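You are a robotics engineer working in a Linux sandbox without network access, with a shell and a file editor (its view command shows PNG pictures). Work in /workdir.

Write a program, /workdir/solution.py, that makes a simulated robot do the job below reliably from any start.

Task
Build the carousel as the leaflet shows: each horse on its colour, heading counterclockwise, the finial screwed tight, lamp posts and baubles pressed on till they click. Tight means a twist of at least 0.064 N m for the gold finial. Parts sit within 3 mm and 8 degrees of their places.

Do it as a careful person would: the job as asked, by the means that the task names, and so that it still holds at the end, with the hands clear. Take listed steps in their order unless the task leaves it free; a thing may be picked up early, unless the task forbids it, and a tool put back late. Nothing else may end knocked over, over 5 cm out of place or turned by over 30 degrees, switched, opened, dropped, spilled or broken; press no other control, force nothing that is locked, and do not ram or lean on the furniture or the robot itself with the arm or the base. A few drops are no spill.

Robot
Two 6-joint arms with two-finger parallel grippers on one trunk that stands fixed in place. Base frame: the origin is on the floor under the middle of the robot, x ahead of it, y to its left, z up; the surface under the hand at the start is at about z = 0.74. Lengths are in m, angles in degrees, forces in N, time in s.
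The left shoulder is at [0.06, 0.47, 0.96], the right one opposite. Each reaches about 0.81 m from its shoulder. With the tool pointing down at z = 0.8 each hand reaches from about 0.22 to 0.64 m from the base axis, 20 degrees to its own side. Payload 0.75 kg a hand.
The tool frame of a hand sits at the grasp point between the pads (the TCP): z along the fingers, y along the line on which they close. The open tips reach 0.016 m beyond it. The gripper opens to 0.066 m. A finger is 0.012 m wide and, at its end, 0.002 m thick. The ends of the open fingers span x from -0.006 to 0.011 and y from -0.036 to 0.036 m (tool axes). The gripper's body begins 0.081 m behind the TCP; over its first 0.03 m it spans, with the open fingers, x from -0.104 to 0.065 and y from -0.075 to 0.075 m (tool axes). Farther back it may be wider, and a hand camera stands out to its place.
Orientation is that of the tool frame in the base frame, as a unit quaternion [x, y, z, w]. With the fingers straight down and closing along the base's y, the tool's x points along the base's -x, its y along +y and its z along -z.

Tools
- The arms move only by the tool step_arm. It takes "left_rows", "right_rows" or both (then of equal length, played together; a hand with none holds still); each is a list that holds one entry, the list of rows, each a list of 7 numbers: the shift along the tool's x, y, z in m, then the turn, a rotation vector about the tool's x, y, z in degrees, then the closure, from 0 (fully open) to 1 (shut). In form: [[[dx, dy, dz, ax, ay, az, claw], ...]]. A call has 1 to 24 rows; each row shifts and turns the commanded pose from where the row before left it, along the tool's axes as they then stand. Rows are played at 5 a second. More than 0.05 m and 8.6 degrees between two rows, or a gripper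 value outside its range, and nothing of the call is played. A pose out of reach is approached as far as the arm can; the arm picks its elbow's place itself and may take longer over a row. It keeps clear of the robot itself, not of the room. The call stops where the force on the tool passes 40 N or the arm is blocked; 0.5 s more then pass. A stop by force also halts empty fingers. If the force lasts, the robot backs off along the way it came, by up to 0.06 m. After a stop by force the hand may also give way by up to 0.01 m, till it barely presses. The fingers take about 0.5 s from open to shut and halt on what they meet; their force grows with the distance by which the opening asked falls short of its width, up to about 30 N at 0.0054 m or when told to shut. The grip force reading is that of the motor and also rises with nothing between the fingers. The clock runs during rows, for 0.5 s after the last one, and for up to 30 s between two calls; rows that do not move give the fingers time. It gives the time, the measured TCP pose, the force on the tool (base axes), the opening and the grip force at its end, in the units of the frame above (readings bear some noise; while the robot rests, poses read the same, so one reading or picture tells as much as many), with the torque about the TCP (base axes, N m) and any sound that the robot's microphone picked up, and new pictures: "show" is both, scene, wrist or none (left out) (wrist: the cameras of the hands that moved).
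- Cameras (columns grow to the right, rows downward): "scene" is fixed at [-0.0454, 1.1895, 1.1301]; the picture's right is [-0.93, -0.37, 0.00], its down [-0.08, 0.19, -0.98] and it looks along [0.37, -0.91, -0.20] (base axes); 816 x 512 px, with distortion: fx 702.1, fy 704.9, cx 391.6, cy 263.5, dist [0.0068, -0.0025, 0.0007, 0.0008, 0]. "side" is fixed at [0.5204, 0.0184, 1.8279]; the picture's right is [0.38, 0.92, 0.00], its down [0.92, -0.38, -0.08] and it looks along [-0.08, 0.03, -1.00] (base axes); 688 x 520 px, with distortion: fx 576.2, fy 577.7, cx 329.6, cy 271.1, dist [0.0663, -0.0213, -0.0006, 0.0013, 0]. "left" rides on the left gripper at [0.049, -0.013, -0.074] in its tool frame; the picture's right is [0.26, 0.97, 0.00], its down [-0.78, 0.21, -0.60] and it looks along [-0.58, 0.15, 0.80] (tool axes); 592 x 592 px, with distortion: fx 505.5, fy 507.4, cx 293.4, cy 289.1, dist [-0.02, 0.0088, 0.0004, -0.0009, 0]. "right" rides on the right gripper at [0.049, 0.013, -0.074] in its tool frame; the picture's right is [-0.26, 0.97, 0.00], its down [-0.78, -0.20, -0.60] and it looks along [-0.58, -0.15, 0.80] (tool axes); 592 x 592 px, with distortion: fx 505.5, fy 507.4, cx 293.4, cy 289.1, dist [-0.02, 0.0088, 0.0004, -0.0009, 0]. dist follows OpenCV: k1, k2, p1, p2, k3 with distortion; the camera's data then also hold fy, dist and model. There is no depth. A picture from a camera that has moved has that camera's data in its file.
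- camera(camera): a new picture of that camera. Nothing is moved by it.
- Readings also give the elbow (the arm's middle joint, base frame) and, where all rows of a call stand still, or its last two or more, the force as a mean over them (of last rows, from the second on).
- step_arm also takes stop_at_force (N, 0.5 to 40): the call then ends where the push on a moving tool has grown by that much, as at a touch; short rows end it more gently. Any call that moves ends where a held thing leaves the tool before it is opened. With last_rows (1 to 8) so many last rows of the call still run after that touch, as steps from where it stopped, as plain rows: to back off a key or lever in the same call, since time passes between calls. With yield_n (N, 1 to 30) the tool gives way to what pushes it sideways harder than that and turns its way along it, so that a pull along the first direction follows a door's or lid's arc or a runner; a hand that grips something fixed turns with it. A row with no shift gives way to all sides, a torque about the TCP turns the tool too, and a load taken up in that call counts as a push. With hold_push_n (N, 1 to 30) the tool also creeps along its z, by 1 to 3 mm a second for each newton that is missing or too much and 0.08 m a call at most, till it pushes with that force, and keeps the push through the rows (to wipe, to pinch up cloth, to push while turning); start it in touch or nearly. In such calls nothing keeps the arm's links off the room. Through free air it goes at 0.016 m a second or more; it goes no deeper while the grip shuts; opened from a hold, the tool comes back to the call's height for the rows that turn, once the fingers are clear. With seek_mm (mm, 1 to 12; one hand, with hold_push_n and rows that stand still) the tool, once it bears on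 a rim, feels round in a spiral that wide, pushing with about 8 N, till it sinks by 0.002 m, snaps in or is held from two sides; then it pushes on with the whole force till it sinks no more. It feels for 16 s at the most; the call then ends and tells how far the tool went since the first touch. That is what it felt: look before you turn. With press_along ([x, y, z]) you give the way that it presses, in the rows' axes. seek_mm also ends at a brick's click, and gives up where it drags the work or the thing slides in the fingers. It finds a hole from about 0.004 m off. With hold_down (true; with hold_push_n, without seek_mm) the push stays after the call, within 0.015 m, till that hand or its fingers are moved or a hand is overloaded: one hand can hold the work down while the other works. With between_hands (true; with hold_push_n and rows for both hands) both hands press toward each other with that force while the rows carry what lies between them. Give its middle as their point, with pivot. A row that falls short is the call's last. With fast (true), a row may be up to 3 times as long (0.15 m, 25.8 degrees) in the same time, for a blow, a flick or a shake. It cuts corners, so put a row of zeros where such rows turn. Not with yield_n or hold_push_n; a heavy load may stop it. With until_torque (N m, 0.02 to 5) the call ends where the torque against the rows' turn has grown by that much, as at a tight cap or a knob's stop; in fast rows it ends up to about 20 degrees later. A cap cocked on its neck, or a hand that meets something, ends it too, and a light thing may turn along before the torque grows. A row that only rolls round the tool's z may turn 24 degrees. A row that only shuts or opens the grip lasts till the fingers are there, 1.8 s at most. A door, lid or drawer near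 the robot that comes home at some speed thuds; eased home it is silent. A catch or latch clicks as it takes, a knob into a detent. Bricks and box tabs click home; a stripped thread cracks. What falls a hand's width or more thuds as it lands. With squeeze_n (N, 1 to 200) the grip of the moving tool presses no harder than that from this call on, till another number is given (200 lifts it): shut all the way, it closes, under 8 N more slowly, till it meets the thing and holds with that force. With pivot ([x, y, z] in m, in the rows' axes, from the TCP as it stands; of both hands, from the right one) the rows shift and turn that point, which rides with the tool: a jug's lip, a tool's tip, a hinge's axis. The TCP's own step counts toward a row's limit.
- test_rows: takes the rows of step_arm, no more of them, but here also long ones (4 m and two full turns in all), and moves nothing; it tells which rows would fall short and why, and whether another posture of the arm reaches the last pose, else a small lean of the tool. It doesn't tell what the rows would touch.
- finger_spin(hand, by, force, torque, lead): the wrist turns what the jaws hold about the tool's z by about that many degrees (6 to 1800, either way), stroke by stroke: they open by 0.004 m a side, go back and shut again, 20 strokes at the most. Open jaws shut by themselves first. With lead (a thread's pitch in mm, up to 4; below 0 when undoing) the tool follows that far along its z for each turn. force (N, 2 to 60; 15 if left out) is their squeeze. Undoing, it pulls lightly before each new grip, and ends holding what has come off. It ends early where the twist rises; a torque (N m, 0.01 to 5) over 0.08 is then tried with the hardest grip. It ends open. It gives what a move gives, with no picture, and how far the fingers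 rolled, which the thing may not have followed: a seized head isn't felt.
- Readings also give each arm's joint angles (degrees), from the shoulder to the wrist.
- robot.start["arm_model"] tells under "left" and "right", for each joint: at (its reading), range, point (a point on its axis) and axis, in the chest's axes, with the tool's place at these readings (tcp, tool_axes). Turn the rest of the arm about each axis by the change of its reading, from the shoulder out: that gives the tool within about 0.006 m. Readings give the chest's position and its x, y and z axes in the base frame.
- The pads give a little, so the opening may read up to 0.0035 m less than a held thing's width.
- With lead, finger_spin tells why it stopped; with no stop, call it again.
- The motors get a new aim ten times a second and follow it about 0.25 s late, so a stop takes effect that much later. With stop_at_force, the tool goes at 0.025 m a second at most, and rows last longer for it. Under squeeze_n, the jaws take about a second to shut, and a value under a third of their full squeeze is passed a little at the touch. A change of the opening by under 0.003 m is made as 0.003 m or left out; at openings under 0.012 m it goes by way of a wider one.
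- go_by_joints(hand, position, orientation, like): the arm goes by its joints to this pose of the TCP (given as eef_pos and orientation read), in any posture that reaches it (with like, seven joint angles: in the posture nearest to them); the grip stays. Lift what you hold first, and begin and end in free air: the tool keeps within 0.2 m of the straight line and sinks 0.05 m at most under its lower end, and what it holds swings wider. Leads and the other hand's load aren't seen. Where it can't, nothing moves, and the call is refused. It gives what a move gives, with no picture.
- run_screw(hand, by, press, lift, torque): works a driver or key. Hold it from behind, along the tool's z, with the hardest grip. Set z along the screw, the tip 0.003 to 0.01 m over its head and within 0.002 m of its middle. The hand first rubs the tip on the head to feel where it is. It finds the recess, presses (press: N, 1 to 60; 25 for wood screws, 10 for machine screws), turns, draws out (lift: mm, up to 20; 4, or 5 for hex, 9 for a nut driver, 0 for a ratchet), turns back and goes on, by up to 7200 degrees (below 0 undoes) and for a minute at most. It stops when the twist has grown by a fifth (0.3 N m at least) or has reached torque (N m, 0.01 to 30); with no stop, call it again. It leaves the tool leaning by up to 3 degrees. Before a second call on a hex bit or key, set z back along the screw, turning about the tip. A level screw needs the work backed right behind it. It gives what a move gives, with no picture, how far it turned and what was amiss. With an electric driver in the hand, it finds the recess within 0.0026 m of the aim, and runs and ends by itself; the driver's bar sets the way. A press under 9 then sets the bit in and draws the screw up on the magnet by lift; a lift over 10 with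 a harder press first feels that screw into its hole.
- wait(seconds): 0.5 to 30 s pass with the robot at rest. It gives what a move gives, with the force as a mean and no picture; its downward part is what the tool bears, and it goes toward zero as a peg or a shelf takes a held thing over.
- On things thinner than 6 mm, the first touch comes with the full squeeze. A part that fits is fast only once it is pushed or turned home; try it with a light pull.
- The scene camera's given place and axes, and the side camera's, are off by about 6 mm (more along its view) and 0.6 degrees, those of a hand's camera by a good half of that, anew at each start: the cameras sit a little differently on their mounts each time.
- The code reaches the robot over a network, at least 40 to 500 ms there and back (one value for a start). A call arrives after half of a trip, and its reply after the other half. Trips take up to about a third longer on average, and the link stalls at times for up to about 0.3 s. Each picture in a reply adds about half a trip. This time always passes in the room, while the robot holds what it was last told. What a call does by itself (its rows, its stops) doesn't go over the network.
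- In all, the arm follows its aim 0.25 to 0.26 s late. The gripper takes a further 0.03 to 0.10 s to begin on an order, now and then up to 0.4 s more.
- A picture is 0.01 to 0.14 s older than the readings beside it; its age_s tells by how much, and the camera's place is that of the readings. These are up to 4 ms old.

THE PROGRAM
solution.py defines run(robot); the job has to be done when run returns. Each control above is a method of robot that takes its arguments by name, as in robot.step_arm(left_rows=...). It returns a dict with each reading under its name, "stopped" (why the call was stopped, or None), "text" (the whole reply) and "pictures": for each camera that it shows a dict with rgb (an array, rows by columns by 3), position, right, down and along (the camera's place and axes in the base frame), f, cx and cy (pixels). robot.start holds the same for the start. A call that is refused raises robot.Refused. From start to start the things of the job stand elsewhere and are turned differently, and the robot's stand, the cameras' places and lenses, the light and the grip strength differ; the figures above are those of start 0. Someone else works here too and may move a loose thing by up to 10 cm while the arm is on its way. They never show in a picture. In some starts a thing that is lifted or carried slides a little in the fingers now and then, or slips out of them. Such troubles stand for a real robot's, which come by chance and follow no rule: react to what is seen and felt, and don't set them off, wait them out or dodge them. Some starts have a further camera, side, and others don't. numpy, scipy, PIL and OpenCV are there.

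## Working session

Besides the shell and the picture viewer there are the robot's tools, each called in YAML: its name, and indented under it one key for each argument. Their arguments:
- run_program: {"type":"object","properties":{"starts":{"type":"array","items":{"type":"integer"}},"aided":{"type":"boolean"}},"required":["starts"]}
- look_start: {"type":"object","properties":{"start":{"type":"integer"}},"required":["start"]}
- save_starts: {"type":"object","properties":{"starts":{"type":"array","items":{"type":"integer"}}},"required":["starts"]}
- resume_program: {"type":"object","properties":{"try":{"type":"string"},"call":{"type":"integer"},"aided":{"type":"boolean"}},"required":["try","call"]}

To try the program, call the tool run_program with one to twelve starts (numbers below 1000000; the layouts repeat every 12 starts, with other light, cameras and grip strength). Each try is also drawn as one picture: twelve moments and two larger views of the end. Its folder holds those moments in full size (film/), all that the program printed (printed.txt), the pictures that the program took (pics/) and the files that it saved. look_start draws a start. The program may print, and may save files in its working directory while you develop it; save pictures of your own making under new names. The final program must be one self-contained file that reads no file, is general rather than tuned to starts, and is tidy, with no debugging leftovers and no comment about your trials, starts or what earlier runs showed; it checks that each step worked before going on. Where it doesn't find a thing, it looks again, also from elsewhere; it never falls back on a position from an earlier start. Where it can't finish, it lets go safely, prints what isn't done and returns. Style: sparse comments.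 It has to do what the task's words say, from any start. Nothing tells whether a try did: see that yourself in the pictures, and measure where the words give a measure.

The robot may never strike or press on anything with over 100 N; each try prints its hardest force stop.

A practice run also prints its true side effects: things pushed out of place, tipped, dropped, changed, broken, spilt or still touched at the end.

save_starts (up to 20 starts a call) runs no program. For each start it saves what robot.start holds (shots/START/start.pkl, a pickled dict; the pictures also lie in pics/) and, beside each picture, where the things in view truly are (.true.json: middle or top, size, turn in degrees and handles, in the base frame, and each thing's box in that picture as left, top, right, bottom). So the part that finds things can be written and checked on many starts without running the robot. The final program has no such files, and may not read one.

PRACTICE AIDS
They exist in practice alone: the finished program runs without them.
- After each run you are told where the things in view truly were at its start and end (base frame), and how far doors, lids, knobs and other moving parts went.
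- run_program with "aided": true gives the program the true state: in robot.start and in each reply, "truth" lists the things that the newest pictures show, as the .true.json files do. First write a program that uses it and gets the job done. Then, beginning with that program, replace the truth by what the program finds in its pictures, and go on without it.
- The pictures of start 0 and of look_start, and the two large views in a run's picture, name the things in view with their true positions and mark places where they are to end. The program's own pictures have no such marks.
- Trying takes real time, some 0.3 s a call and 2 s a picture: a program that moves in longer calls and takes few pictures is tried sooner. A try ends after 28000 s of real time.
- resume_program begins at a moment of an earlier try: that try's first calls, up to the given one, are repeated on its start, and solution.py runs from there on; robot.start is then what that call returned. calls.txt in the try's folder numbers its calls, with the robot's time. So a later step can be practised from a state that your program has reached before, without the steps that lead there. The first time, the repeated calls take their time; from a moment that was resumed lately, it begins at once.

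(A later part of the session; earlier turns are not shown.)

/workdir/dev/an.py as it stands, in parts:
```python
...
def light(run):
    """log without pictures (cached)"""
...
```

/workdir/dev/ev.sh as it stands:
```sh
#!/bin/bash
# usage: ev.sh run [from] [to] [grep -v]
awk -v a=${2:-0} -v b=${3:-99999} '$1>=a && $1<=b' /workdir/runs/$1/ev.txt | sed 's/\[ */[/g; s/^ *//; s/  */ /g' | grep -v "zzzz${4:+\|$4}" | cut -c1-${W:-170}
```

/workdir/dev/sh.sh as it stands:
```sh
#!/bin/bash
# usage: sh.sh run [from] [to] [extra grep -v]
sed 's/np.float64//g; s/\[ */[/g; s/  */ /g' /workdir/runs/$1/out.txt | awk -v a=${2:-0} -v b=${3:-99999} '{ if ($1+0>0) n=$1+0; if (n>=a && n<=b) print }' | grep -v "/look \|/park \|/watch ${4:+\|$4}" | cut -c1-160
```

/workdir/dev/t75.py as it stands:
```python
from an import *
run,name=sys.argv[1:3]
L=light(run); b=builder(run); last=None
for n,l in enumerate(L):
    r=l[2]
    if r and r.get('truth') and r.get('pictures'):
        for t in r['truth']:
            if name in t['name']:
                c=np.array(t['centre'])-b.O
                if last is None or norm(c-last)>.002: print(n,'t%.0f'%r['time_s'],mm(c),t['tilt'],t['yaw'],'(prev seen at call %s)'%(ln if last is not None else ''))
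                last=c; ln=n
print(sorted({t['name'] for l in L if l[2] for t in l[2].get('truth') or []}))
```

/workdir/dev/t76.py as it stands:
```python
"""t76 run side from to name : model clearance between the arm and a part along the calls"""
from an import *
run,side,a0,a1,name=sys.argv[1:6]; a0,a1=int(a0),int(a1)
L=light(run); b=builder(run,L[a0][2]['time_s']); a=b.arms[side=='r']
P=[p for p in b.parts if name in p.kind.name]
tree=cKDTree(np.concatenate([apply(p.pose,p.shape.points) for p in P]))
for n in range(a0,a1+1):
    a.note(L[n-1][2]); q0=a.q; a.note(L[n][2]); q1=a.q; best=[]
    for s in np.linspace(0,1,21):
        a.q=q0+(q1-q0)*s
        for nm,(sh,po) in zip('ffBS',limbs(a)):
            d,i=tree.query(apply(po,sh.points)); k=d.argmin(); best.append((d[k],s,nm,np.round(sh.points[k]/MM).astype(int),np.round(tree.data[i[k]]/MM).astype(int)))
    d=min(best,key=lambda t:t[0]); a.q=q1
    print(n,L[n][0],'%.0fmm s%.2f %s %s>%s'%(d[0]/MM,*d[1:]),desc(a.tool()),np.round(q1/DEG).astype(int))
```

run_program:
  starts: [38,40,43,36,48,39,51,41,37,44,46,47]
  aided: true

```text
start 38: the program ran to its end; ended at 532 s after 273 calls; force stops 0; side effects: none; picture: runs/028_start38/film.png
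truly, at the start (base frame, m): pink horse middle [0.345, -0.15, 0.784], turned 109.0 degrees; teal horse middle [0.322, -0.049, 0.784], turned -11.0 degrees; purple horse middle [0.358, 0.06, 0.784], turned 22.0 degrees; white horse middle [0.38, 0.003, 0.784], turned -103.0 degrees; lower column middle [0.37, -0.184, 0.757], turned 96.0 degrees; upper column middle [0.53, -0.195, 0.797], turned -90.0 degrees; striped canopy middle [0.51, 0.28, 0.775], turned -90.0 degrees; lamp post middle [0.644, 0.205, 0.759], turned -1.0 degrees; lamp post middle [0.62, -0.033, 0.759], turned -63.0 degrees; lamp post middle [0.558, -0.124, 0.759], turned 64.0 degrees; lamp post middle [0.655, -0.138, 0.753], turned -15.0 degrees; gold finial middle [0.389, 0.24, 0.752], turned -166.0 degrees; purple bauble middle [0.6, 0.386, 0.76], turned -147.0 degrees; purple bauble middle [0.627, 0.343, 0.763], turned -90.0 degrees; purple bauble middle [0.649, 0.311, 0.76], turned -89.0 degrees; purple bauble middle [0.627, 0.239, 0.763], turned -90.0 degrees
truly, at the end (base frame, m): pink horse middle [0.339, -0.131, 0.755], turned 108.0 degrees; teal horse middle [0.322, -0.049, 0.784], turned -11.0 degrees; purple horse middle [0.358, 0.06, 0.784], turned 22.0 degrees; white horse middle [0.38, 0.003, 0.784], turned -103.0 degrees; lower column middle [0.525, 0.1, 0.805], turned -93.0 degrees; upper column middle [0.525, 0.1, 0.872], turned -96.0 degrees; striped canopy middle [0.526, 0.1, 0.893], turned 84.0 degrees; lamp post middle [0.644, 0.205, 0.759], turned -1.0 degrees; lamp post middle [0.62, -0.033, 0.759], turned -63.0 degrees; lamp post middle [0.558, -0.124, 0.759], turned 64.0 degrees; lamp post middle [0.655, -0.138, 0.753], turned -15.0 degrees; gold finial middle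 [0.525, 0.1, 0.939], turned -72.0 degrees; purple bauble middle [0.6, 0.386, 0.76], turned -147.0 degrees; purple bauble middle [0.627, 0.343, 0.763], turned -90.0 degrees; purple bauble middle [0.649, 0.311, 0.76], turned -89.0 degrees; purple bauble middle [0.627, 0.239, 0.763], turned -90.0 degrees
done 0 t532 m']: ev('stroke left%.1f M %s'%(who.f_locals['left']/MM,' '.join(tq))); tq.clear()
                                             ~~~~~~~~~~~~^^^^^^^^
KeyError: "local variable ''firm'' is not defined"

start 40: the program ran to its end; ended at 587 s after 333 calls; force stops 0; side effects: none; picture: runs/028_start40/film.png
truly, at the start (base frame, m): pink horse middle [0.403, -0.268, 0.784], turned 68.0 degrees; teal horse middle [0.465, -0.145, 0.789], turned -90.0 degrees; purple horse middle [0.53, -0.145, 0.789], turned -90.0 degrees; white horse middle [0.53, -0.23, 0.789], turned -90.0 degrees; lower column middle [0.329, -0.373, 0.765], turned -146.0 degrees; upper column middle [0.341, -0.063, 0.792], turned 151.0 degrees; striped canopy middle [0.51, 0.18, 0.775], turned -90.0 degrees; lamp post middle [0.656, -0.185, 0.753], turned -60.0 degrees; lamp post middle [0.625, -0.068, 0.759], turned -22.0 degrees; lamp post middle [0.64, -0.222, 0.759], turned -74.0 degrees; lamp post middle [0.615, -0.302, 0.759], turned -3.0 degrees; gold finial middle [0.475, 0.308, 0.764], turned -32.0 degrees; purple bauble middle [0.611, 0.281, 0.76], turned 17.0 degrees; purple bauble middle [0.564, 0.297, 0.76], turned 66.0 degrees; purple bauble middle [0.682, 0.232, 0.748], turned 82.0 degrees; purple bauble middle [0.637, 0.094, 0.76], turned -37.0 degrees
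truly, at the end (base frame, m): pink horse middle [0.403, -0.268, 0.784], turned 68.0 degrees; teal horse middle [0.465, -0.145, 0.789], turned -90.0 degrees; purple horse middle [0.53, -0.145, 0.789], turned -90.0 degrees; white horse middle [0.53, -0.23, 0.789], turned -90.0 degrees; lower column middle [0.525, 0.0, 0.805], turned -3.0 degrees; upper column middle [0.525, 0.0, 0.872], turned -96.0 degrees; striped canopy middle [0.525, 0.0, 0.893], turned -3.0 degrees; lamp post middle [0.655, -0.185, 0.753], turned -85.0 degrees; lamp post middle [0.625, -0.068, 0.759], turned -22.0 degrees; lamp post middle [0.64, -0.222, 0.759], turned -74.0 degrees; lamp post middle [0.615, -0.302, 0.759], turned -3.0 degrees; gold finial middle [0.525, 0.0, 0.939], turned 32.0 degrees; purple bauble middle [0.611, 0.281, 0.76], turned 17.0 degrees; purple bauble middle [0.564, 0.297, 0.76], turned 66.0 degrees; purple bauble middle [0.682, 0.232, 0.748], turned 82.0 degrees; purple bauble middle [0.637, 0.094, 0.76], turned -37.0 degrees
done 0 t587 m']: ev('stroke left%.1f M %s'%(who.f_locals['left']/MM,' '.join(tq))); tq.clear()
                                             ~~~~~~~~~~~~^^^^^^^^
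KeyError: "local variable ''firm'' is not defined"

start 43: the program ran to its end; ended at 430 s after 238 calls; force stops 0; side effects: none; picture: runs/028_start43/film.png
truly, at the start (base frame, m): pink horse middle [0.411, -0.026, 0.784], turned 45.0 degrees; teal horse middle [0.412, 0.04, 0.784], turned 43.0 degrees; purple horse middle [0.406, -0.172, 0.784], turned -7.0 degrees; white horse middle [0.403, -0.133, 0.784], turned -170.0 degrees; lower column middle [0.47, -0.279, 0.765], turned 88.0 degrees; upper column middle [0.53, -0.195, 0.797], turned -90.0 degrees; striped canopy middle [0.447, 0.307, 0.775], turned 107.0 degrees; lamp post middle [0.601, -0.048, 0.759], turned -144.0 degrees; lamp post middle [0.565, -0.089, 0.759], turned -65.0 degrees; lamp post middle [0.622, -0.085, 0.759], turned -26.0 degrees; lamp post middle [0.634, -0.186, 0.759], turned 68.0 degrees; gold finial middle [0.552, 0.473, 0.749], turned 177.0 degrees; purple bauble middle [0.598, 0.362, 0.76], turned -37.0 degrees; purple bauble middle [0.583, 0.398, 0.76], turned -165.0 degrees; purple bauble middle [0.637, -0.044, 0.76], turned 77.0 degrees; purple bauble middle [0.571, 0.288, 0.76], turned -107.0 degrees
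truly, at the end (base frame, m): pink horse middle [0.411, -0.026, 0.784], turned 45.0 degrees; teal horse middle [0.412, 0.04, 0.784], turned 43.0 degrees; purple horse middle [0.406, -0.172, 0.784], turned -7.0 degrees; white horse middle [0.403, -0.133, 0.784], turned -170.0 degrees; lower column middle [0.525, 0.1, 0.805], turned 177.0 degrees; upper column middle [0.525, 0.1, 0.872], turned -6.0 degrees; striped canopy middle [0.525, 0.1, 0.893], turned -2.0 degrees; lamp post middle [0.601, -0.048, 0.759], turned -144.0 degrees; lamp post middle [0.565, -0.089, 0.759], turned -65.0 degrees; lamp post middle [0.622, -0.085, 0.759], turned -26.0 degrees; lamp post middle [0.635, -0.186, 0.759], turned 68.0 degrees; gold finial middle [0.525, 0.1, 0.939], turned 101.0 degrees; purple bauble middle [0.598, 0.362, 0.76], turned -37.0 degrees; purple bauble middle [0.583, 0.398, 0.76], turned -165.0 degrees; purple bauble middle [0.637, -0.044, 0.76], turned 77.0 degrees; purple bauble middle [0.571, 0.288, 0.76], turned -107.0 degrees
done 0 t430 m']: ev('stroke left%.1f M %s'%(who.f_locals['left']/MM,' '.join(tq))); tq.clear()
                                             ~~~~~~~~~~~~^^^^^^^^
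KeyError: "local variable ''firm'' is not defined"

start 36: the program ran to its end; ended at 1017 s after 559 calls; force stops 0; side effects: none; picture: runs/028_start36/film.png
truly, at the start (base frame, m): pink horse middle [0.371, -0.019, 0.784], turned 127.0 degrees; teal horse middle [0.383, 0.048, 0.784], turned -172.0 degrees; purple horse middle [0.53, -0.045, 0.789], turned -90.0 degrees; white horse middle [0.31, -0.138, 0.784], turned 173.0 degrees; lower column middle [0.474, -0.33, 0.765], turned -93.0 degrees; upper column middle [0.53, -0.195, 0.797], turned -90.0 degrees; striped canopy middle [0.39, 0.314, 0.772], turned -11.0 degrees; lamp post middle [0.653, -0.068, 0.753], turned -6.0 degrees; lamp post middle [0.578, -0.094, 0.759], turned -20.0 degrees; lamp post middle [0.605, 0.199, 0.759], turned -74.0 degrees; lamp post middle [0.578, -0.155, 0.759], turned 57.0 degrees; gold finial middle [0.404, 0.19, 0.752], turned 78.0 degrees; purple bauble middle [0.572, 0.396, 0.76], turned 142.0 degrees; purple bauble middle [0.627, 0.343, 0.763], turned -90.0 degrees; purple bauble middle [0.629, 0.073, 0.76], turned -143.0 degrees; purple bauble middle [0.666, 0.113, 0.748], turned -91.0 degrees
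truly, at the end (base frame, m): pink horse middle [0.371, -0.019, 0.784], turned 127.0 degrees; teal horse middle [0.333, 0.077, 0.784], turned 31.0 degrees; purple horse middle [0.53, -0.045, 0.789], turned -90.0 degrees; white horse middle [0.323, -0.165, 0.784], turned 179.0 degrees; lower column middle [0.474, -0.33, 0.765], turned -93.0 degrees; upper column middle [0.53, -0.195, 0.797], turned -90.0 degrees; striped canopy middle [0.39, 0.314, 0.772], turned -11.0 degrees; lamp post middle [0.676, -0.182, 0.747], turned 169.0 degrees; lamp post middle [0.306, -0.058, 0.747], turned -119.0 degrees; lamp post middle [0.605, 0.199, 0.759], turned -74.0 degrees; lamp post middle [0.578, -0.155, 0.759], turned 57.0 degrees; gold finial middle [0.404, 0.19, 0.752], turned 78.0 degrees; purple bauble middle [0.572, 0.396, 0.76], turned 142.0 degrees; purple bauble middle [0.627, 0.343, 0.763], turned -90.0 degrees; purple bauble middle [0.505, 0.242, 0.76], turned -102.0 degrees; purple bauble middle [0.53, 0.335, 0.76], turned -87.0 degrees
done 0 t1017 END until

start 48: the program ran to its end; ended at 711 s after 330 calls; force stops 0; side effects: none; picture: runs/028_start48/film.png
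truly, at the start (base frame, m): pink horse middle [0.371, -0.019, 0.784], turned 127.0 degrees; teal horse middle [0.383, 0.048, 0.784], turned -172.0 degrees; purple horse middle [0.53, -0.045, 0.789], turned -90.0 degrees; white horse middle [0.31, -0.138, 0.784], turned 173.0 degrees; lower column middle [0.474, -0.33, 0.765], turned -93.0 degrees; upper column middle [0.53, -0.195, 0.797], turned -90.0 degrees; striped canopy middle [0.39, 0.314, 0.772], turned -11.0 degrees; lamp post middle [0.653, -0.068, 0.753], turned -6.0 degrees; lamp post middle [0.578, -0.094, 0.759], turned -20.0 degrees; lamp post middle [0.605, 0.199, 0.759], turned -74.0 degrees; lamp post middle [0.578, -0.155, 0.759], turned 57.0 degrees; gold finial middle [0.404, 0.19, 0.752], turned 78.0 degrees; purple bauble middle [0.572, 0.396, 0.76], turned 142.0 degrees; purple bauble middle [0.627, 0.343, 0.763], turned -90.0 degrees; purple bauble middle [0.629, 0.073, 0.76], turned -143.0 degrees; purple bauble middle [0.666, 0.113, 0.748], turned -91.0 degrees
truly, at the end (base frame, m): pink horse middle [0.321, 0.145, 0.784], turned 57.0 degrees; teal horse middle [0.392, 0.07, 0.75], turned 132.0 degrees; purple horse middle [0.53, -0.045, 0.789], turned -90.0 degrees; white horse middle [0.328, -0.151, 0.784], turned 62.0 degrees; lower column middle [0.474, -0.33, 0.765], turned -93.0 degrees; upper column middle [0.53, -0.195, 0.797], turned -90.0 degrees; striped canopy middle [0.39, 0.314, 0.772], turned -11.0 degrees; lamp post middle [0.664, -0.153, 0.747], turned 3.0 degrees; lamp post middle [0.3, 0.015, 0.747], turned 90.0 degrees; lamp post middle [0.605, 0.199, 0.759], turned -74.0 degrees; lamp post middle [0.578, -0.155, 0.759], turned 57.0 degrees; gold finial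 middle [0.404, 0.19, 0.752], turned 78.0 degrees; purple bauble middle [0.572, 0.396, 0.76], turned 142.0 degrees; purple bauble middle [0.627, 0.343, 0.763], turned -90.0 degrees; purple bauble middle [0.316, -0.063, 0.748], turned -47.0 degrees; purple bauble middle [0.529, 0.336, 0.76], turned -89.0 degrees
done 0 t711 END until

start 39: the program ran to its end; ended at 465 s after 254 calls; force stops 0; side effects: none; picture: runs/028_start39/film.png
truly, at the start (base frame, m): pink horse middle [0.465, -0.33, 0.789], turned -90.0 degrees; teal horse middle [0.367, -0.179, 0.784], turned -165.0 degrees; purple horse middle [0.357, -0.128, 0.784], turned -171.0 degrees; white horse middle [0.53, -0.33, 0.789], turned -90.0 degrees; lower column middle [0.448, -0.455, 0.765], turned 107.0 degrees; upper column middle [0.329, -0.313, 0.792], turned -138.0 degrees; striped canopy middle [0.468, 0.081, 0.775], turned 105.0 degrees; lamp post middle [0.664, -0.267, 0.747], turned -12.0 degrees; lamp post middle [0.636, -0.108, 0.759], turned 29.0 degrees; lamp post middle [0.642, -0.144, 0.757], turned 25.0 degrees; lamp post middle [0.653, -0.39, 0.755], turned -14.0 degrees; gold finial middle [0.536, 0.221, 0.764], turned -2.0 degrees; purple bauble middle [0.569, 0.195, 0.76], turned -167.0 degrees; purple bauble middle [0.627, 0.184, 0.76], turned -134.0 degrees; purple bauble middle [0.593, 0.114, 0.76], turned -75.0 degrees; purple bauble middle [0.59, -0.201, 0.76], turned -106.0 degrees
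truly, at the end (base frame, m): pink horse middle [0.465, -0.33, 0.789], turned -90.0 degrees; teal horse middle [0.367, -0.179, 0.784], turned -165.0 degrees; purple horse middle [0.353, -0.08, 0.784], turned 29.0 degrees; white horse middle [0.53, -0.33, 0.789], turned -90.0 degrees; lower column middle [0.448, -0.455, 0.765], turned 107.0 degrees; upper column middle [0.329, -0.313, 0.792], turned -138.0 degrees; striped canopy middle [0.468, 0.081, 0.775], turned 105.0 degrees; lamp post middle [0.664, -0.267, 0.747], turned -12.0 degrees; lamp post middle [0.581, -0.011, 0.759], turned 30.0 degrees; lamp post middle [0.319, 0.066, 0.747], turned -180.0 degrees; lamp post middle [0.653, -0.39, 0.755], turned -14.0 degrees; gold finial middle [0.536, 0.221, 0.764], turned -2.0 degrees; purple bauble middle [0.569, 0.195, 0.76], turned -167.0 degrees; purple bauble middle [0.627, 0.184, 0.76], turned -134.0 degrees; purple bauble middle [0.593, 0.114, 0.76], turned -75.0 degrees; purple bauble middle [0.59, -0.201, 0.76], turned -106.0 degrees
done 0 t465 END until

start 51: the program ran to its end; ended at 504 s after 227 calls; force stops 0; side effects: none; picture: runs/028_start51/film.png
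truly, at the start (base frame, m): pink horse middle [0.465, -0.33, 0.789], turned -90.0 degrees; teal horse middle [0.367, -0.179, 0.784], turned -165.0 degrees; purple horse middle [0.357, -0.128, 0.784], turned -171.0 degrees; white horse middle [0.53, -0.33, 0.789], turned -90.0 degrees; lower column middle [0.448, -0.455, 0.765], turned 107.0 degrees; upper column middle [0.329, -0.313, 0.792], turned -138.0 degrees; striped canopy middle [0.468, 0.081, 0.775], turned 105.0 degrees; lamp post middle [0.664, -0.267, 0.747], turned -12.0 degrees; lamp post middle [0.636, -0.108, 0.759], turned 29.0 degrees; lamp post middle [0.642, -0.144, 0.757], turned 25.0 degrees; lamp post middle [0.653, -0.39, 0.755], turned -14.0 degrees; gold finial middle [0.536, 0.221, 0.764], turned -2.0 degrees; purple bauble middle [0.569, 0.195, 0.76], turned -167.0 degrees; purple bauble middle [0.627, 0.184, 0.76], turned -134.0 degrees; purple bauble middle [0.593, 0.114, 0.76], turned -75.0 degrees; purple bauble middle [0.59, -0.201, 0.76], turned -106.0 degrees
truly, at the end (base frame, m): pink horse middle [0.465, -0.33, 0.789], turned -90.0 degrees; teal horse middle [0.367, -0.179, 0.784], turned -165.0 degrees; purple horse middle [0.326, -0.064, 0.784], turned 90.0 degrees; white horse middle [0.53, -0.33, 0.789], turned -90.0 degrees; lower column middle [0.448, -0.455, 0.765], turned 107.0 degrees; upper column middle [0.329, -0.313, 0.792], turned -138.0 degrees; striped canopy middle [0.468, 0.081, 0.775], turned 105.0 degrees; lamp post middle [0.664, -0.267, 0.747], turned -12.0 degrees; lamp post middle [0.579, -0.011, 0.759], turned 32.0 degrees; lamp post middle [0.312, 0.061, 0.747], turned -150.0 degrees; lamp post middle [0.653, -0.39, 0.755], turned -14.0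 degrees; gold finial middle [0.536, 0.221, 0.764], turned -2.0 degrees; purple bauble middle [0.569, 0.195, 0.76], turned -167.0 degrees; purple bauble middle [0.627, 0.184, 0.76], turned -134.0 degrees; purple bauble middle [0.593, 0.114, 0.76], turned -75.0 degrees; purple bauble middle [0.59, -0.201, 0.76], turned -106.0 degrees
done 0 t503 END until

start 41: the program ran to its end; ended at 410 s after 225 calls; force stops 0; side effects: none; picture: runs/028_start41/film.png
truly, at the start (base frame, m): pink horse middle [0.465, -0.23, 0.789], turned -90.0 degrees; teal horse middle [0.357, 0.0, 0.784], turned 0.0 degrees; purple horse middle [0.402, -0.081, 0.784], turned -87.0 degrees; white horse middle [0.53, -0.23, 0.789], turned -90.0 degrees; lower column middle [0.414, -0.408, 0.765], turned 160.0 degrees; upper column middle [0.342, -0.184, 0.757], turned 81.0 degrees; striped canopy middle [0.422, 0.226, 0.775], turned 16.0 degrees; lamp post middle [0.566, -0.174, 0.759], turned 9.0 degrees; lamp post middle [0.662, -0.084, 0.747], turned 0.0 degrees; lamp post middle [0.667, -0.178, 0.747], turned -28.0 degrees; lamp post middle [0.59, -0.267, 0.759], turned -14.0 degrees; gold finial middle [0.511, 0.344, 0.749], turned -162.0 degrees; purple bauble middle [0.601, 0.297, 0.76], turned 120.0 degrees; purple bauble middle [0.626, 0.233, 0.76], turned -10.0 degrees; purple bauble middle [0.631, 0.013, 0.76], turned -102.0 degrees; purple bauble middle [0.671, 0.133, 0.748], turned 112.0 degrees
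truly, at the end (base frame, m): pink horse middle [0.317, -0.086, 0.784], turned 90.0 degrees; teal horse middle [0.384, 0.036, 0.75], turned 103.0 degrees; purple horse middle [0.402, -0.081, 0.784], turned -87.0 degrees; white horse middle [0.53, -0.23, 0.789], turned -90.0 degrees; lower column middle [0.414, -0.408, 0.765], turned 160.0 degrees; upper column middle [0.342, -0.184, 0.757], turned 81.0 degrees; striped canopy middle [0.422, 0.226, 0.775], turned 16.0 degrees; lamp post middle [0.566, -0.174, 0.759], turned 9.0 degrees; lamp post middle [0.665, -0.185, 0.747], turned 1.0 degrees; lamp post middle [0.31, -0.008, 0.747], turned -70.0 degrees; lamp post middle [0.59, -0.267, 0.759], turned -14.0 degrees; gold finial middle [0.511, 0.344, 0.749], turned -162.0 degrees; purple bauble middle [0.601, 0.297, 0.76], turned 120.0 degrees; purple bauble middle [0.626, 0.233, 0.76], turned -10.0 degrees; purple bauble middle [0.63, 0.077, 0.76], turned -166.0 degrees; purple bauble middle [0.671, 0.133, 0.748], turned 112.0 degrees
done 0 t410 END until

start 37: the program ran to its end; ended at 327 s after 228 calls; force stops 0; side effects: none; picture: runs/028_start37/film.png
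truly, at the start (base frame, m): pink horse middle [0.318, -0.239, 0.784], turned -108.0 degrees; teal horse middle [0.355, -0.107, 0.784], turned 8.0 degrees; purple horse middle [0.53, -0.245, 0.789], turned -90.0 degrees; white horse middle [0.325, -0.159, 0.784], turned -109.0 degrees; lower column middle [0.462, -0.452, 0.765], turned -54.0 degrees; upper column middle [0.355, -0.412, 0.757], turned -67.0 degrees; striped canopy middle [0.427, 0.092, 0.775], turned 3.0 degrees; lamp post middle [0.629, -0.318, 0.759], turned -18.0 degrees; lamp post middle [0.676, -0.306, 0.747], turned 38.0 degrees; lamp post middle [0.642, -0.192, 0.759], turned 58.0 degrees; lamp post middle [0.606, -0.402, 0.759], turned -65.0 degrees; gold finial middle [0.498, 0.212, 0.764], turned -125.0 degrees; purple bauble middle [0.565, 0.167, 0.76], turned 21.0 degrees; purple bauble middle [0.629, 0.172, 0.76], turned 72.0 degrees; purple bauble middle [0.638, -0.081, 0.76], turned -20.0 degrees; purple bauble middle [0.602, 0.09, 0.76], turned -58.0 degrees
truly, at the end (base frame, m): pink horse middle [0.318, -0.239, 0.784], turned -108.0 degrees; teal horse middle [0.355, -0.107, 0.784], turned 8.0 degrees; purple horse middle [0.53, -0.245, 0.789], turned -90.0 degrees; white horse middle [0.325, -0.159, 0.784], turned -109.0 degrees; lower column middle [0.462, -0.452, 0.765], turned -54.0 degrees; upper column middle [0.355, -0.412, 0.757], turned -67.0 degrees; striped canopy middle [0.427, 0.092, 0.775], turned 3.0 degrees; lamp post middle [0.629, -0.318, 0.759], turned -18.0 degrees; lamp post middle [0.676, -0.306, 0.747], turned 38.0 degrees; lamp post middle [0.642, -0.192, 0.759], turned 58.0 degrees; lamp post middle [0.606, -0.402, 0.759], turned -65.0 degrees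; gold finial middle [0.498, 0.212, 0.764], turned -125.0 degrees; purple bauble middle [0.565, 0.167, 0.76], turned 21.0 degrees; purple bauble middle [0.629, 0.172, 0.76], turned 72.0 degrees; purple bauble middle [0.638, -0.081, 0.76], turned -20.0 degrees; purple bauble middle [0.602, 0.09, 0.76], turned -58.0 degrees
done 0 t326 END too many troubles

start 44: the program ran to its end; ended at 331 s after 179 calls; force stops 0; side effects: none; picture: runs/028_start44/film.png
truly, at the start (base frame, m): pink horse middle [0.333, -0.226, 0.784], turned 164.0 degrees; teal horse middle [0.346, -0.063, 0.784], turned -31.0 degrees; purple horse middle [0.292, -0.125, 0.784], turned 37.0 degrees; white horse middle [0.53, -0.23, 0.789], turned -90.0 degrees; lower column middle [0.401, -0.328, 0.765], turned 119.0 degrees; upper column middle [0.53, -0.295, 0.797], turned -90.0 degrees; striped canopy middle [0.51, 0.18, 0.775], turned -90.0 degrees; lamp post middle [0.557, -0.162, 0.759], turned 9.0 degrees; lamp post middle [0.663, -0.085, 0.753], turned 29.0 degrees; lamp post middle [0.635, -0.199, 0.759], turned 4.0 degrees; lamp post middle [0.573, -0.277, 0.759], turned 59.0 degrees; gold finial middle [0.51, 0.295, 0.769], turned -90.0 degrees; purple bauble middle [0.593, 0.289, 0.76], turned 138.0 degrees; purple bauble middle [0.659, 0.24, 0.751], turned 18.0 degrees; purple bauble middle [0.662, 0.075, 0.748], turned 81.0 degrees; purple bauble middle [0.575, -0.11, 0.76], turned 162.0 degrees
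truly, at the end (base frame, m): pink horse middle [0.333, -0.226, 0.784], turned 164.0 degrees; teal horse middle [0.331, 0.08, 0.784], turned 30.0 degrees; purple horse middle [0.292, -0.125, 0.784], turned 37.0 degrees; white horse middle [0.53, -0.23, 0.789], turned -90.0 degrees; lower column middle [0.401, -0.328, 0.765], turned 119.0 degrees; upper column middle [0.53, -0.295, 0.797], turned -90.0 degrees; striped canopy middle [0.51, 0.18, 0.775], turned -90.0 degrees; lamp post middle [0.557, -0.162, 0.759], turned 9.0 degrees; lamp post middle [0.663, -0.085, 0.753], turned 29.0 degrees; lamp post middle [0.635, -0.199, 0.759], turned 4.0 degrees; lamp post middle [0.573, -0.277, 0.759], turned 59.0 degrees; gold finial middle [0.51, 0.295, 0.769], turned -90.0 degrees; purple bauble middle [0.593, 0.289, 0.76], turned 138.0 degrees; purple bauble middle [0.659, 0.24, 0.751], turned 18.0 degrees; purple bauble middle [0.682, 0.166, 0.748], turned 25.0 degrees; purple bauble middle [0.575, -0.11, 0.76], turned 162.0 degrees
done 0 t331 END until

start 46: the program ran to its end; ended at 362 s after 219 calls; force stops 0; side effects: none; picture: runs/028_start46/film.png
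truly, at the start (base frame, m): pink horse middle [0.465, -0.33, 0.789], turned -90.0 degrees; teal horse middle [0.353, -0.358, 0.784], turned -132.0 degrees; purple horse middle [0.53, -0.245, 0.789], turned -90.0 degrees; white horse middle [0.409, -0.142, 0.784], turned -89.0 degrees; lower column middle [0.335, -0.426, 0.765], turned 145.0 degrees; upper column middle [0.33, -0.144, 0.792], turned -158.0 degrees; striped canopy middle [0.51, 0.08, 0.775], turned -90.0 degrees; lamp post middle [0.645, -0.139, 0.759], turned -38.0 degrees; lamp post middle [0.635, -0.051, 0.759], turned 67.0 degrees; lamp post middle [0.597, -0.205, 0.759], turned -11.0 degrees; lamp post middle [0.625, -0.373, 0.759], turned -20.0 degrees; gold finial middle [0.462, 0.202, 0.764], turned 78.0 degrees; purple bauble middle [0.598, 0.19, 0.76], turned -122.0 degrees; purple bauble middle [0.612, 0.152, 0.76], turned -23.0 degrees; purple bauble middle [0.677, 0.144, 0.748], turned -25.0 degrees; purple bauble middle [0.674, -0.213, 0.748], turned 178.0 degrees
truly, at the end (base frame, m): pink horse middle [0.325, -0.041, 0.784], turned 0.0 degrees; teal horse middle [0.353, -0.358, 0.784], turned -132.0 degrees; purple horse middle [0.53, -0.245, 0.789], turned -90.0 degrees; white horse middle [0.409, -0.142, 0.784], turned -89.0 degrees; lower column middle [0.335, -0.426, 0.765], turned 145.0 degrees; upper column middle [0.33, -0.144, 0.792], turned -158.0 degrees; striped canopy middle [0.51, 0.08, 0.775], turned -90.0 degrees; lamp post middle [0.328, 0.075, 0.747], turned 29.0 degrees; lamp post middle [0.591, -0.012, 0.759], turned 67.0 degrees; lamp post middle [0.597, -0.205, 0.759], turned -11.0 degrees; lamp post middle [0.625, -0.373, 0.759], turned -20.0 degrees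; gold finial middle [0.462, 0.202, 0.764], turned 78.0 degrees; purple bauble middle [0.598, 0.19, 0.76], turned -122.0 degrees; purple bauble middle [0.612, 0.152, 0.76], turned -23.0 degrees; purple bauble middle [0.677, 0.144, 0.748], turned -25.0 degrees; purple bauble middle [0.674, -0.213, 0.748], turned 178.0 degrees
done 0 t362 END until

start 47: the program ran to its end; ended at 284 s after 142 calls; force stops 0; side effects: none; picture: runs/028_start47/film.png
truly, at the start (base frame, m): pink horse middle [0.465, -0.33, 0.789], turned -90.0 degrees; teal horse middle [0.405, -0.218, 0.784], turned -37.0 degrees; purple horse middle [0.365, -0.373, 0.784], turned -63.0 degrees; white horse middle [0.53, -0.33, 0.789], turned -90.0 degrees; lower column middle [0.472, -0.478, 0.765], turned -68.0 degrees; upper column middle [0.338, -0.098, 0.757], turned -109.0 degrees; striped canopy middle [0.51, 0.08, 0.775], turned -90.0 degrees; lamp post middle [0.571, -0.21, 0.759], turned -52.0 degrees; lamp post middle [0.569, -0.243, 0.759], turned 79.0 degrees; lamp post middle [0.612, -0.221, 0.759], turned 12.0 degrees; lamp post middle [0.608, -0.394, 0.759], turned -60.0 degrees; gold finial middle [0.547, 0.258, 0.757], turned 91.0 degrees; purple bauble middle [0.606, 0.209, 0.76], turned -130.0 degrees; purple bauble middle [0.612, 0.151, 0.76], turned -35.0 degrees; purple bauble middle [0.639, -0.063, 0.76], turned -92.0 degrees; purple bauble middle [0.641, -0.14, 0.76], turned 56.0 degrees
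truly, at the end (base frame, m): pink horse middle [0.305, -0.014, 0.784], turned -115.0 degrees; teal horse middle [0.405, -0.218, 0.784], turned -37.0 degrees; purple horse middle [0.365, -0.373, 0.784], turned -63.0 degrees; white horse middle [0.53, -0.33, 0.789], turned -90.0 degrees; lower column middle [0.472, -0.478, 0.765], turned -68.0 degrees; upper column middle [0.338, -0.098, 0.757], turned -109.0 degrees; striped canopy middle [0.51, 0.08, 0.775], turned -90.0 degrees; lamp post middle [0.571, -0.21, 0.759], turned -52.0 degrees; lamp post middle [0.569, -0.243, 0.759], turned 79.0 degrees; lamp post middle [0.612, -0.221, 0.759], turned 12.0 degrees; lamp post middle [0.608, -0.394, 0.759], turned -60.0 degrees; gold finial middle [0.547, 0.258, 0.757], turned 91.0 degrees; purple bauble middle [0.606, 0.209, 0.76], turned -130.0 degrees; purple bauble middle [0.612, 0.151, 0.76], turned -35.0 degrees; purple bauble middle [0.494, -0.27, 0.76], turned -113.0 degrees; purple bauble middle [0.32, 0.069, 0.751], turned -69.0 degrees
done 0 t284 END until
```

```bash
cd /workdir; W=150 bash dev/ev.sh 028_start37 | grep -v "seek" | sed -n 3,22p; for s in 38:pink 48:teal 41:teal; do echo == $s; (cd dev; python3 t75.py 028_start${s%:*} ${s#*:} | grep -v "^\[" | tail -4); done
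```

```text
76 t129 map_bench -> 36 views cpu39 canopy(-97,191,t0) purpleH(5,-140,t0) pinkH(-206,-134,t0) tealH(-174,-7,t0) lower(-62,-352,t0) upper(-170,-311,t90
76 t129 make_way ck=128.8
76 t129 open_up bauble(113.3,19.4,-29.8)
76 t129 rake bauble(113.3,19.4,-29.8)
76 t129 grasp tealH (-174.4,-7.7,-5.6) r az -156 lean 40 roll 0 camunder op15
97 t174 TROUBLE the right arm finds no free way @ rake fetch grasp move travel cross
97 t174 recover 
98 t176 find 
98 t176 make_way ck=175.5
98 t176 open_up bauble(113.3,19.4,-29.8)
98 t176 rake bauble(113.3,19.4,-29.8)
98 t176 grasp tealH (-174.4,-7.7,-5.6) r az -156 lean 40 roll 0 camunder op15
119 t200 TROUBLE the right arm finds no free way @ rake fetch grasp move travel cross
119 t200 recover 
120 t200 find 
120 t200 make_way ck=200.5
120 t200 open_up bauble(113.3,19.4,-29.8)
120 t200 rake bauble(113.3,19.4,-29.8)
120 t200 grasp tealH (-174.4,-7.7,-5.6) r az -156 lean 40 roll 0 camunder op15
141 t224 TROUBLE the right arm finds no free way @ rake fetch grasp move travel cross
== 38:pink
0 t0 (-180.0,-250.0,-6.0) 0 109.0 (prev seen at call )
91 t192 (-186.0,-231.0,-35.0) 73 108.0 (prev seen at call 85)
== 48:teal
97 t217 (179.0,15.0,93.0) 69 36.0 (prev seen at call 80)
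99 t220 (123.0,-43.0,114.0) 63 44.0 (prev seen at call 97)
102 t227 (165.0,121.0,116.0) 104 -7.0 (prev seen at call 99)
114 t252 (-133.0,-30.0,-40.0) 85 132.0 (prev seen at call 102)
== 41:teal
119 t222 (150.0,93.0,72.0) 94 -114.0 (prev seen at call 106)
121 t224 (96.0,18.0,59.0) 72 50.0 (prev seen at call 119)
126 t231 (114.0,158.0,132.0) 118 -73.0 (prev seen at call 121)
139 t257 (-141.0,36.0,-40.0) 84 103.0 (prev seen at call 126)
```

```bash
cd /workdir && bash dev/sh.sh 028_start37 76 98 | cut -c1-110 | head -12; echo; bash dev/sh.sh 028_start38 84 92 | grep -v refine | cut -c1-130;  (cd dev; python3 t76.py 028_start38 r 85 91 pink); W=150 bash dev/ev.sh 028_start48 76 135 | grep -v seek; bash dev/sh.sh 028_start48 102 114 | grep -v refine | cut -c1-130
```

```text
 76 t129 look/n3 r op66.0 g0 F[-6. -5. -1.] tool [-209.2 1.7 214.2]
# seek -> missing purpleH pinkH tealH lower upper whiteH bauble bauble bauble bauble finial post post post pos
# seek -> missing 
# map_bench -> 36 views cpu39 canopy(-97,191,t0) purpleH(5,-140,t0) pinkH(-206,-134,t0) tealH(-174,-7,t0) lowe
# make_way ck=128.8
# open_up bauble(113.3,19.4,-29.8)
# rake bauble(113.3,19.4,-29.8)
# grasp tealH (-174.4,-7.7,-5.6) r az -156 lean 40 roll 0 camunder op15
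REFUSED go_by_joints it found no way there; nothing moved
 78 t161 cross/n3 r op66.0 g0 F[-12. -10. -2.] tool [-165.8 24.6 159.2]
REFUSED go_by_joints it found no way there; nothing moved
 80 t163 cross/n3 r op66.0 g0 F[-13. -12. -1.] tool [-155.3 15.7 121.6]

 84 t180 g2/n3 r op65.9 g0 F[2. 0. 2.] tool [-139.5 -282.4 26.3]
 85 t181 look/n3 r op65.9 g0 F[2. 1. 2.] tool [-139.4 -282.3 26.2]
# sight -> (-154.9,-283.9,-33.6) [true-(-0.2,-0.1,0.6) tilt90 yaw96 vs tilt90 yaw-84]
 86 t183 g2/n3 r op44.2 g0 F[2. 0. 3.] tool [-143.3 -283.7 -8.7]
 87 t185 land/n3 r op44.2 g0 F[-7. -4. 2.] tool [-144.8 -282.9 -19.7]
 88 t188 land/n3 r op44.2 g0 F[-6. -5. 2.] tool [-143. -283.1 -23.2]
 89 t190 grasp/n3 r op32.6 g31 F[-4. -4. 3.] tool [-143.4 -282.3 -23.3]
 90 t191 lift/n3 r op32.6 g31 F[-0. 0. -4.] part [-129.6 -279.2 17.6] tilt [-56.3 -10.5]
 91 t192 look/n3 r op32.6 g31 F[-1. 0. -5.] part [-129.7 -279.4 17.8] tilt [-56.3 -10.5]
# feel_hold -> op32.6 [true-(-0.2,-0.1,0.2) tilt90 yaw100 vs tilt90 yaw-78]
# put_down (-237.0,-109.6,-32.8) tilt90 ()
 92 t193 g2/n3 r op32.6 g31 F[-1. 0. -5.] part [-128.8 -278.2 39.5] tilt [-56.2 -11.3]
85 step_arm 18mm s0.00 f [ 9  1 15]>[-171 -256    7] az -169 lean 4 roll 0 camover [43 31 95 -2 58 31]
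86 step_arm 7mm s1.00 f [ 26  11 -48]>[-177 -255   38] az -169 lean 4 roll 0 camover [43 34 97 -2 53 31]
87 step_arm 5mm s0.90 f [ 26  11 -48]>[-177 -254   32] az -170 lean 4 roll 0 camover [43 35 97 -2 51 31]
88 step_arm 5mm s0.00 f [ 26  11 -48]>[-177 -254   32] az -167 lean 5 roll 0 camover [43 36 96 -2 51 31]
89 step_arm 7mm s1.00 f [ 20   8 -31]>[-170 -261    6] az -171 lean 5 roll 0 camover [43 36 96 -1 51 30]
90 step_arm 7mm s0.00 f [ 20   8 -31]>[-170 -261    6] az -171 lean 5 roll 0 camover [43 30 95 -2 58 30]
91 step_arm 15mm s1.00 f [ 9  1 15]>[-169 -265    7] az -170 lean 5 roll 0 camover [43 30 95 -2 59 30]
77 t148 map_bench -> 36 views cpu39 canopy(-134,213,t6) purpleH(5,-140,t0) pinkH(-150,-122,t0) tealH(-137,-51,t0) lower(-50,-430,t1) upper(5,-294,t0) 
77 t148 make_way ck=147.5
77 t148 open_up bauble(140.7,13.0,-42.1)
77 t148 rake bauble(140.7,13.0,-42.1)
77 t148 grasp tealH (-137.8,-51.0,-6.2) l az -156 lean 46 roll 0 camunder op15
80 t184 sight -> (-138.1,-52.6,-6.1) [true-(0.8,1.2,0.1) tilt0 yaw-172 vs tilt0 yaw-172]
92 t211 find bauble
102 t227 sight -> (149.6,39.7,-42.0) [true-(0.4,-0.4,0.0) tilt86 yaw-29 vs tilt82 yaw-30]
102 t227 set_aside left
102 t227 put_down (-198.0,-20.0,-50.0) tilt0 ()
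109 t242 move_aside bauble(149.6,39.7,-42.0)
109 t242 grasp bauble (149.6,39.7,-42.0) l az -40 lean 35 roll 5 camover op37
114 t252 sight -> (149.7,39.1,-42.6) [true-(0.4,0.2,0.7) tilt86 yaw-29 vs tilt83 yaw-30]
120 t263 feel_hold -> op22.6 [true-(0.5,0.3,-1.1) tilt86 yaw-34 vs tilt95 yaw-17]
120 t263 set_aside left
120 t263 put_down (-9.7,236.5,-31.1) tilt83 ()
127 t277 open_up bauble(104.2,-26.5,-29.5)
127 t277 rake bauble(104.2,-26.5,-29.5)
127 t277 grasp tealH (-197.8,-19.9,-6.0) l az -7 lean 39 roll 0 camunder op15
131 t296 TROUBLE the teal horse is not where it was @ make_way open_up rake fetch grasp sight
131 t296 recover 
132 t298 find tealH
102 t227 look/n3 l op2.9 g26 F[-9. 2. 1.] part [166.1 83.9 130.2] tilt [-7.2 54.8]
# sight -> (149.6,39.7,-42.0) [true-(0.4,-0.4,0.0) tilt86 yaw-29 vs tilt82 yaw-30]
# seek -> missing 
# set_aside left
# put_down (-198.0,-20.0,-50.0) tilt0 ()
103 t231 cross/n3 l op2.9 g26 F[-2. 3. -4.] part [-140.2 -11.6 87. ] tilt [21. 17.8]
104 t233 cross/n3 l op2.9 g26 F[0. -2. 2.] part [-201.8 -22.1 -14.9] tilt [0.1 0.2]
105 t235 land/n3 l op2.9 g26 F[-4. 10. 1.] part [-199.4 -20.3 -44. ] tilt [0.2 0. ]
106 t238 land/n3 l op2.6 g25 F[-4. 9. 7.] part [-196. -22.3 -45.4] tilt [-0.8 0.4]
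107 t239 slacken/n3 l op2.6 g26 F[0. 1. -1.] part [-195.9 -22. -45.3] tilt [-0.8 0.2]
108 t240 let_go/n3 l op14.6 g0 F[2. -10. -3.] tool [-200.2 -25.6 44.1]
109 t242 lift/n3 l op14.6 g0 F[0. 1. -5.] tool [-199.8 -26.3 80.3]
# move_aside bauble(149.6,39.7,-42.0)
# grasp bauble (149.6,39.7,-42.0) l az -40 lean 35 roll 5 camover op37
110 t246 open_wide/n3 l op66.0 g0 F[-0. 2. -3.] tool [-200.1 -26.1 81.7]
111 t248 cross/n3 l op66.0 g0 F[2. -0. -4.] tool [-102.3 -72.5 242.3]
112 t250 cross/n3 l op66.0 g0 F[2. -0. 2.] tool [127.2 67.2 21.3]
113 t251 g2/n3 l op66.0 g0 F[2. -0. 3.] tool [125. 63.5 11.1]
114 t252 look/n3 l op66.0 g0 F[1. -0. 2.] tool [124.9 62.8 11. ]
# sight -> (149.7,39.1,-42.6) [true-(0.4,0.2,0.7) tilt86 yaw-29 vs tilt83 yaw-30]
```

```bash
cd /workdir; bash dev/sh.sh 028_start48 80 92 | grep -v refine | cut -c1-120; echo; W=130 bash dev/ev.sh 028_start41 100 150 | grep -v seek;  bash dev/sh.sh 028_start41 106 135 | grep -v "refine\|^#\|cross\|look" | cut -c1-120
```

```text
 80 t184 look/n3 l op66.0 g0 F[-12. 9. 2.] tool [-108.3 -38.4 80.6]
# sight -> (-138.1,-52.6,-6.1) [true-(0.8,1.2,0.1) tilt0 yaw-172 vs tilt0 yaw-172]
 81 t186 g2/n3 l op15.1 g0 F[-3. 3. 2.] tool [-134.5 -51.3 56.9]
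 82 t189 land/n3 l op15.1 g0 F[-14. 10. 2.] tool [-134.6 -51.1 48.5]
 83 t191 land/n3 l op15.1 g0 F[-15. 10. 2.] tool [-132.9 -50.1 40.8]
 84 t193 grasp/n3 l op2.9 g26 F[-12. 8. 1.] tool [-132.8 -50.2 41.1]
 85 t195 lift/n3 l op2.9 g26 F[5. -5. -4.] part [-136.5 -53.3 -11.4] tilt [0.3 0.7]
 86 t197 cross/n3 l op2.9 g26 F[-12. 7. -6.] part [-71. 33.3 215.4] tilt [20.9 -16.8]
 87 t200 cross/n3 l op2.6 g26 F[-13. 12. 3.] part [137.6 -6.9 -17.4] tilt [0.6 -0.4]
 88 t202 land/n3 l op2.9 g26 F[-12. 12. 2.] part [140.3 -8.1 -40.9] tilt [-0. -0.1]
 89 t205 land/n3 l op2.9 g26 F[-12. 12. 3.] part [139.5 -9.9 -45. ] tilt [-0. 0.2]
 90 t208 g2/n3 l op2.9 g26 F[12. -11. -4.] part [149.1 23.1 -44.9] tilt [-0.4 0.6]
 91 t210 g2/n3 l op2.9 g26 F[-14. 12. 3.] part [139. -9.2 -45. ] tilt [0.1 0.3]
 92 t211 lift/n3 l op2.9 g26 F[0. 1. -6.] part [138.7 -10.1 -11.2] tilt [0.3 0.2]
# find bauble

106 t196 sight -> (104.4,45.5,-30.3) [true-(-0.4,-0.2,0.3) tilt90 yaw-180 vs tilt83 yaw89]
114 t216 find bauble
126 t231 sight -> (104.8,77.4,-30.0) [true-(0.3,-0.1,0.0) tilt86 yaw-166 vs tilt83 yaw88]
126 t231 set_aside left
126 t231 put_down (-198.0,77.5,-50.0) tilt0 ()
136 t246 open_up post(137.4,-84.1,-43.4)
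136 t246 move_aside post(142.2,-178.1,-43.4)
136 t246 grasp post (142.2,-178.1,-43.4) r az 40 lean 35 roll 0 camunder op28
139 t257 sight -> (141.3,-178.4,-42.0) [true-(0.7,0.4,-1.0) tilt90 yaw-28 vs tilt89 yaw-27]
145 t267 feel_hold -> op14.0 [true-(6.1,-3.7,-1.6) tilt89 yaw-23 vs tilt89 yaw-49]
145 t267 set_aside right
145 t267 put_down (-196.0,-2.0,-43.2) tilt90 ()
109 t207 g2/n3 l op2.5 g33 F[1. -1. 3.] part [105.3 24.8 0.6] tilt [-0.2 -0. ]
110 t209 land/n3 l op2.5 g33 F[-7. 7. 4.] part [104.8 24.5 -29.5] tilt [-0. -0.3]
111 t211 land/n3 l op2.5 g33 F[-7. 7. 4.] part [102.8 23.4 -34.5] tilt [0.2 0.2]
112 t214 g2/n3 l op2.5 g34 F[8. -6. -6.] part [102.9 61.7 -36. ] tilt [-0. 0.5]
113 t216 g2/n3 l op2.5 g33 F[-7. 7. 4.] part [103.7 23.5 -34.2] tilt [-0.1 0.4]
114 t216 lift/n3 l op2.5 g33 F[3. -4. -6.] part [104.1 23.1 -0.2] tilt [-0.1 0.5]
115 t217 g2/n3 l op2.5 g34 F[1. -0. -3.] part [105.5 22.5 19.8] tilt [-0.3 0.7]
REFUSED go_by_joints it found no way there; nothing moved
REFUSED go_by_joints it found no way there; nothing moved
REFUSED go_by_joints it found no way there; nothing moved
131 t239 land/n3 l op2.5 g33 F[-0. 5. 3.] part [-198.2 78.9 -45.6] tilt [-0. -0.4]
132 t241 land/n3 l op2.5 g34 F[-1. 6. 3.] part [-197.5 76.4 -42.8] tilt [0.1 0.1]
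133 t243 land/n3 l op2.5 g33 F[-2. 5. 6.] part [-197.2 75.6 -48.9] tilt [-0.3 0.2]
134 t244 slacken/n3 l op2.5 g33 F[1. -1. -2.] part [-197.1 75.6 -49. ] tilt [-0.3 0.2]
135 t245 let_go/n3 l op14.5 g0 F[-0. -1. -2.] tool [-203.1 78.2 40. ]
```

```bash
cd /workdir/dev && python3 pic.py -s 300 -c 4 028_start48:97,102 028_start41:119,126 && python3 - <<'E'
from an import *
L=light('028_start37')
for n in range(77,84): print(n,L[n][0],np.round(L[n][1].get('like',[0])),np.round(L[n][1].get('position',[0]),3),'REF' if not L[n][2] else '')
E
```

```text
77 refused [  44.   72.    0.   11.   18.  135. -152.] [ 0.37 -0.11  0.89] REF
78 go_by_joints [ 42.  43.   0.  50.  28. 105. -46.] [ 0.36 -0.08  0.96] 
79 refused [  44.   72.    0.   11.   18.  135. -152.] [ 0.37 -0.11  0.89] REF
80 go_by_joints [ 43.  57.   0.  30.  23. 120. -99.] [ 0.37 -0.09  0.92] 
81 refused [  44.   72.    0.   11.   18.  135. -152.] [ 0.37 -0.11  0.89] REF
82 go_by_joints [ 38.  37.   0.  66.  30. 117. -30.] [ 0.32 -0.15  0.97] 
83 refused [  44.   72.    0.   11.   18.  135. -152.] [ 0.37 -0.11  0.89] REF
```

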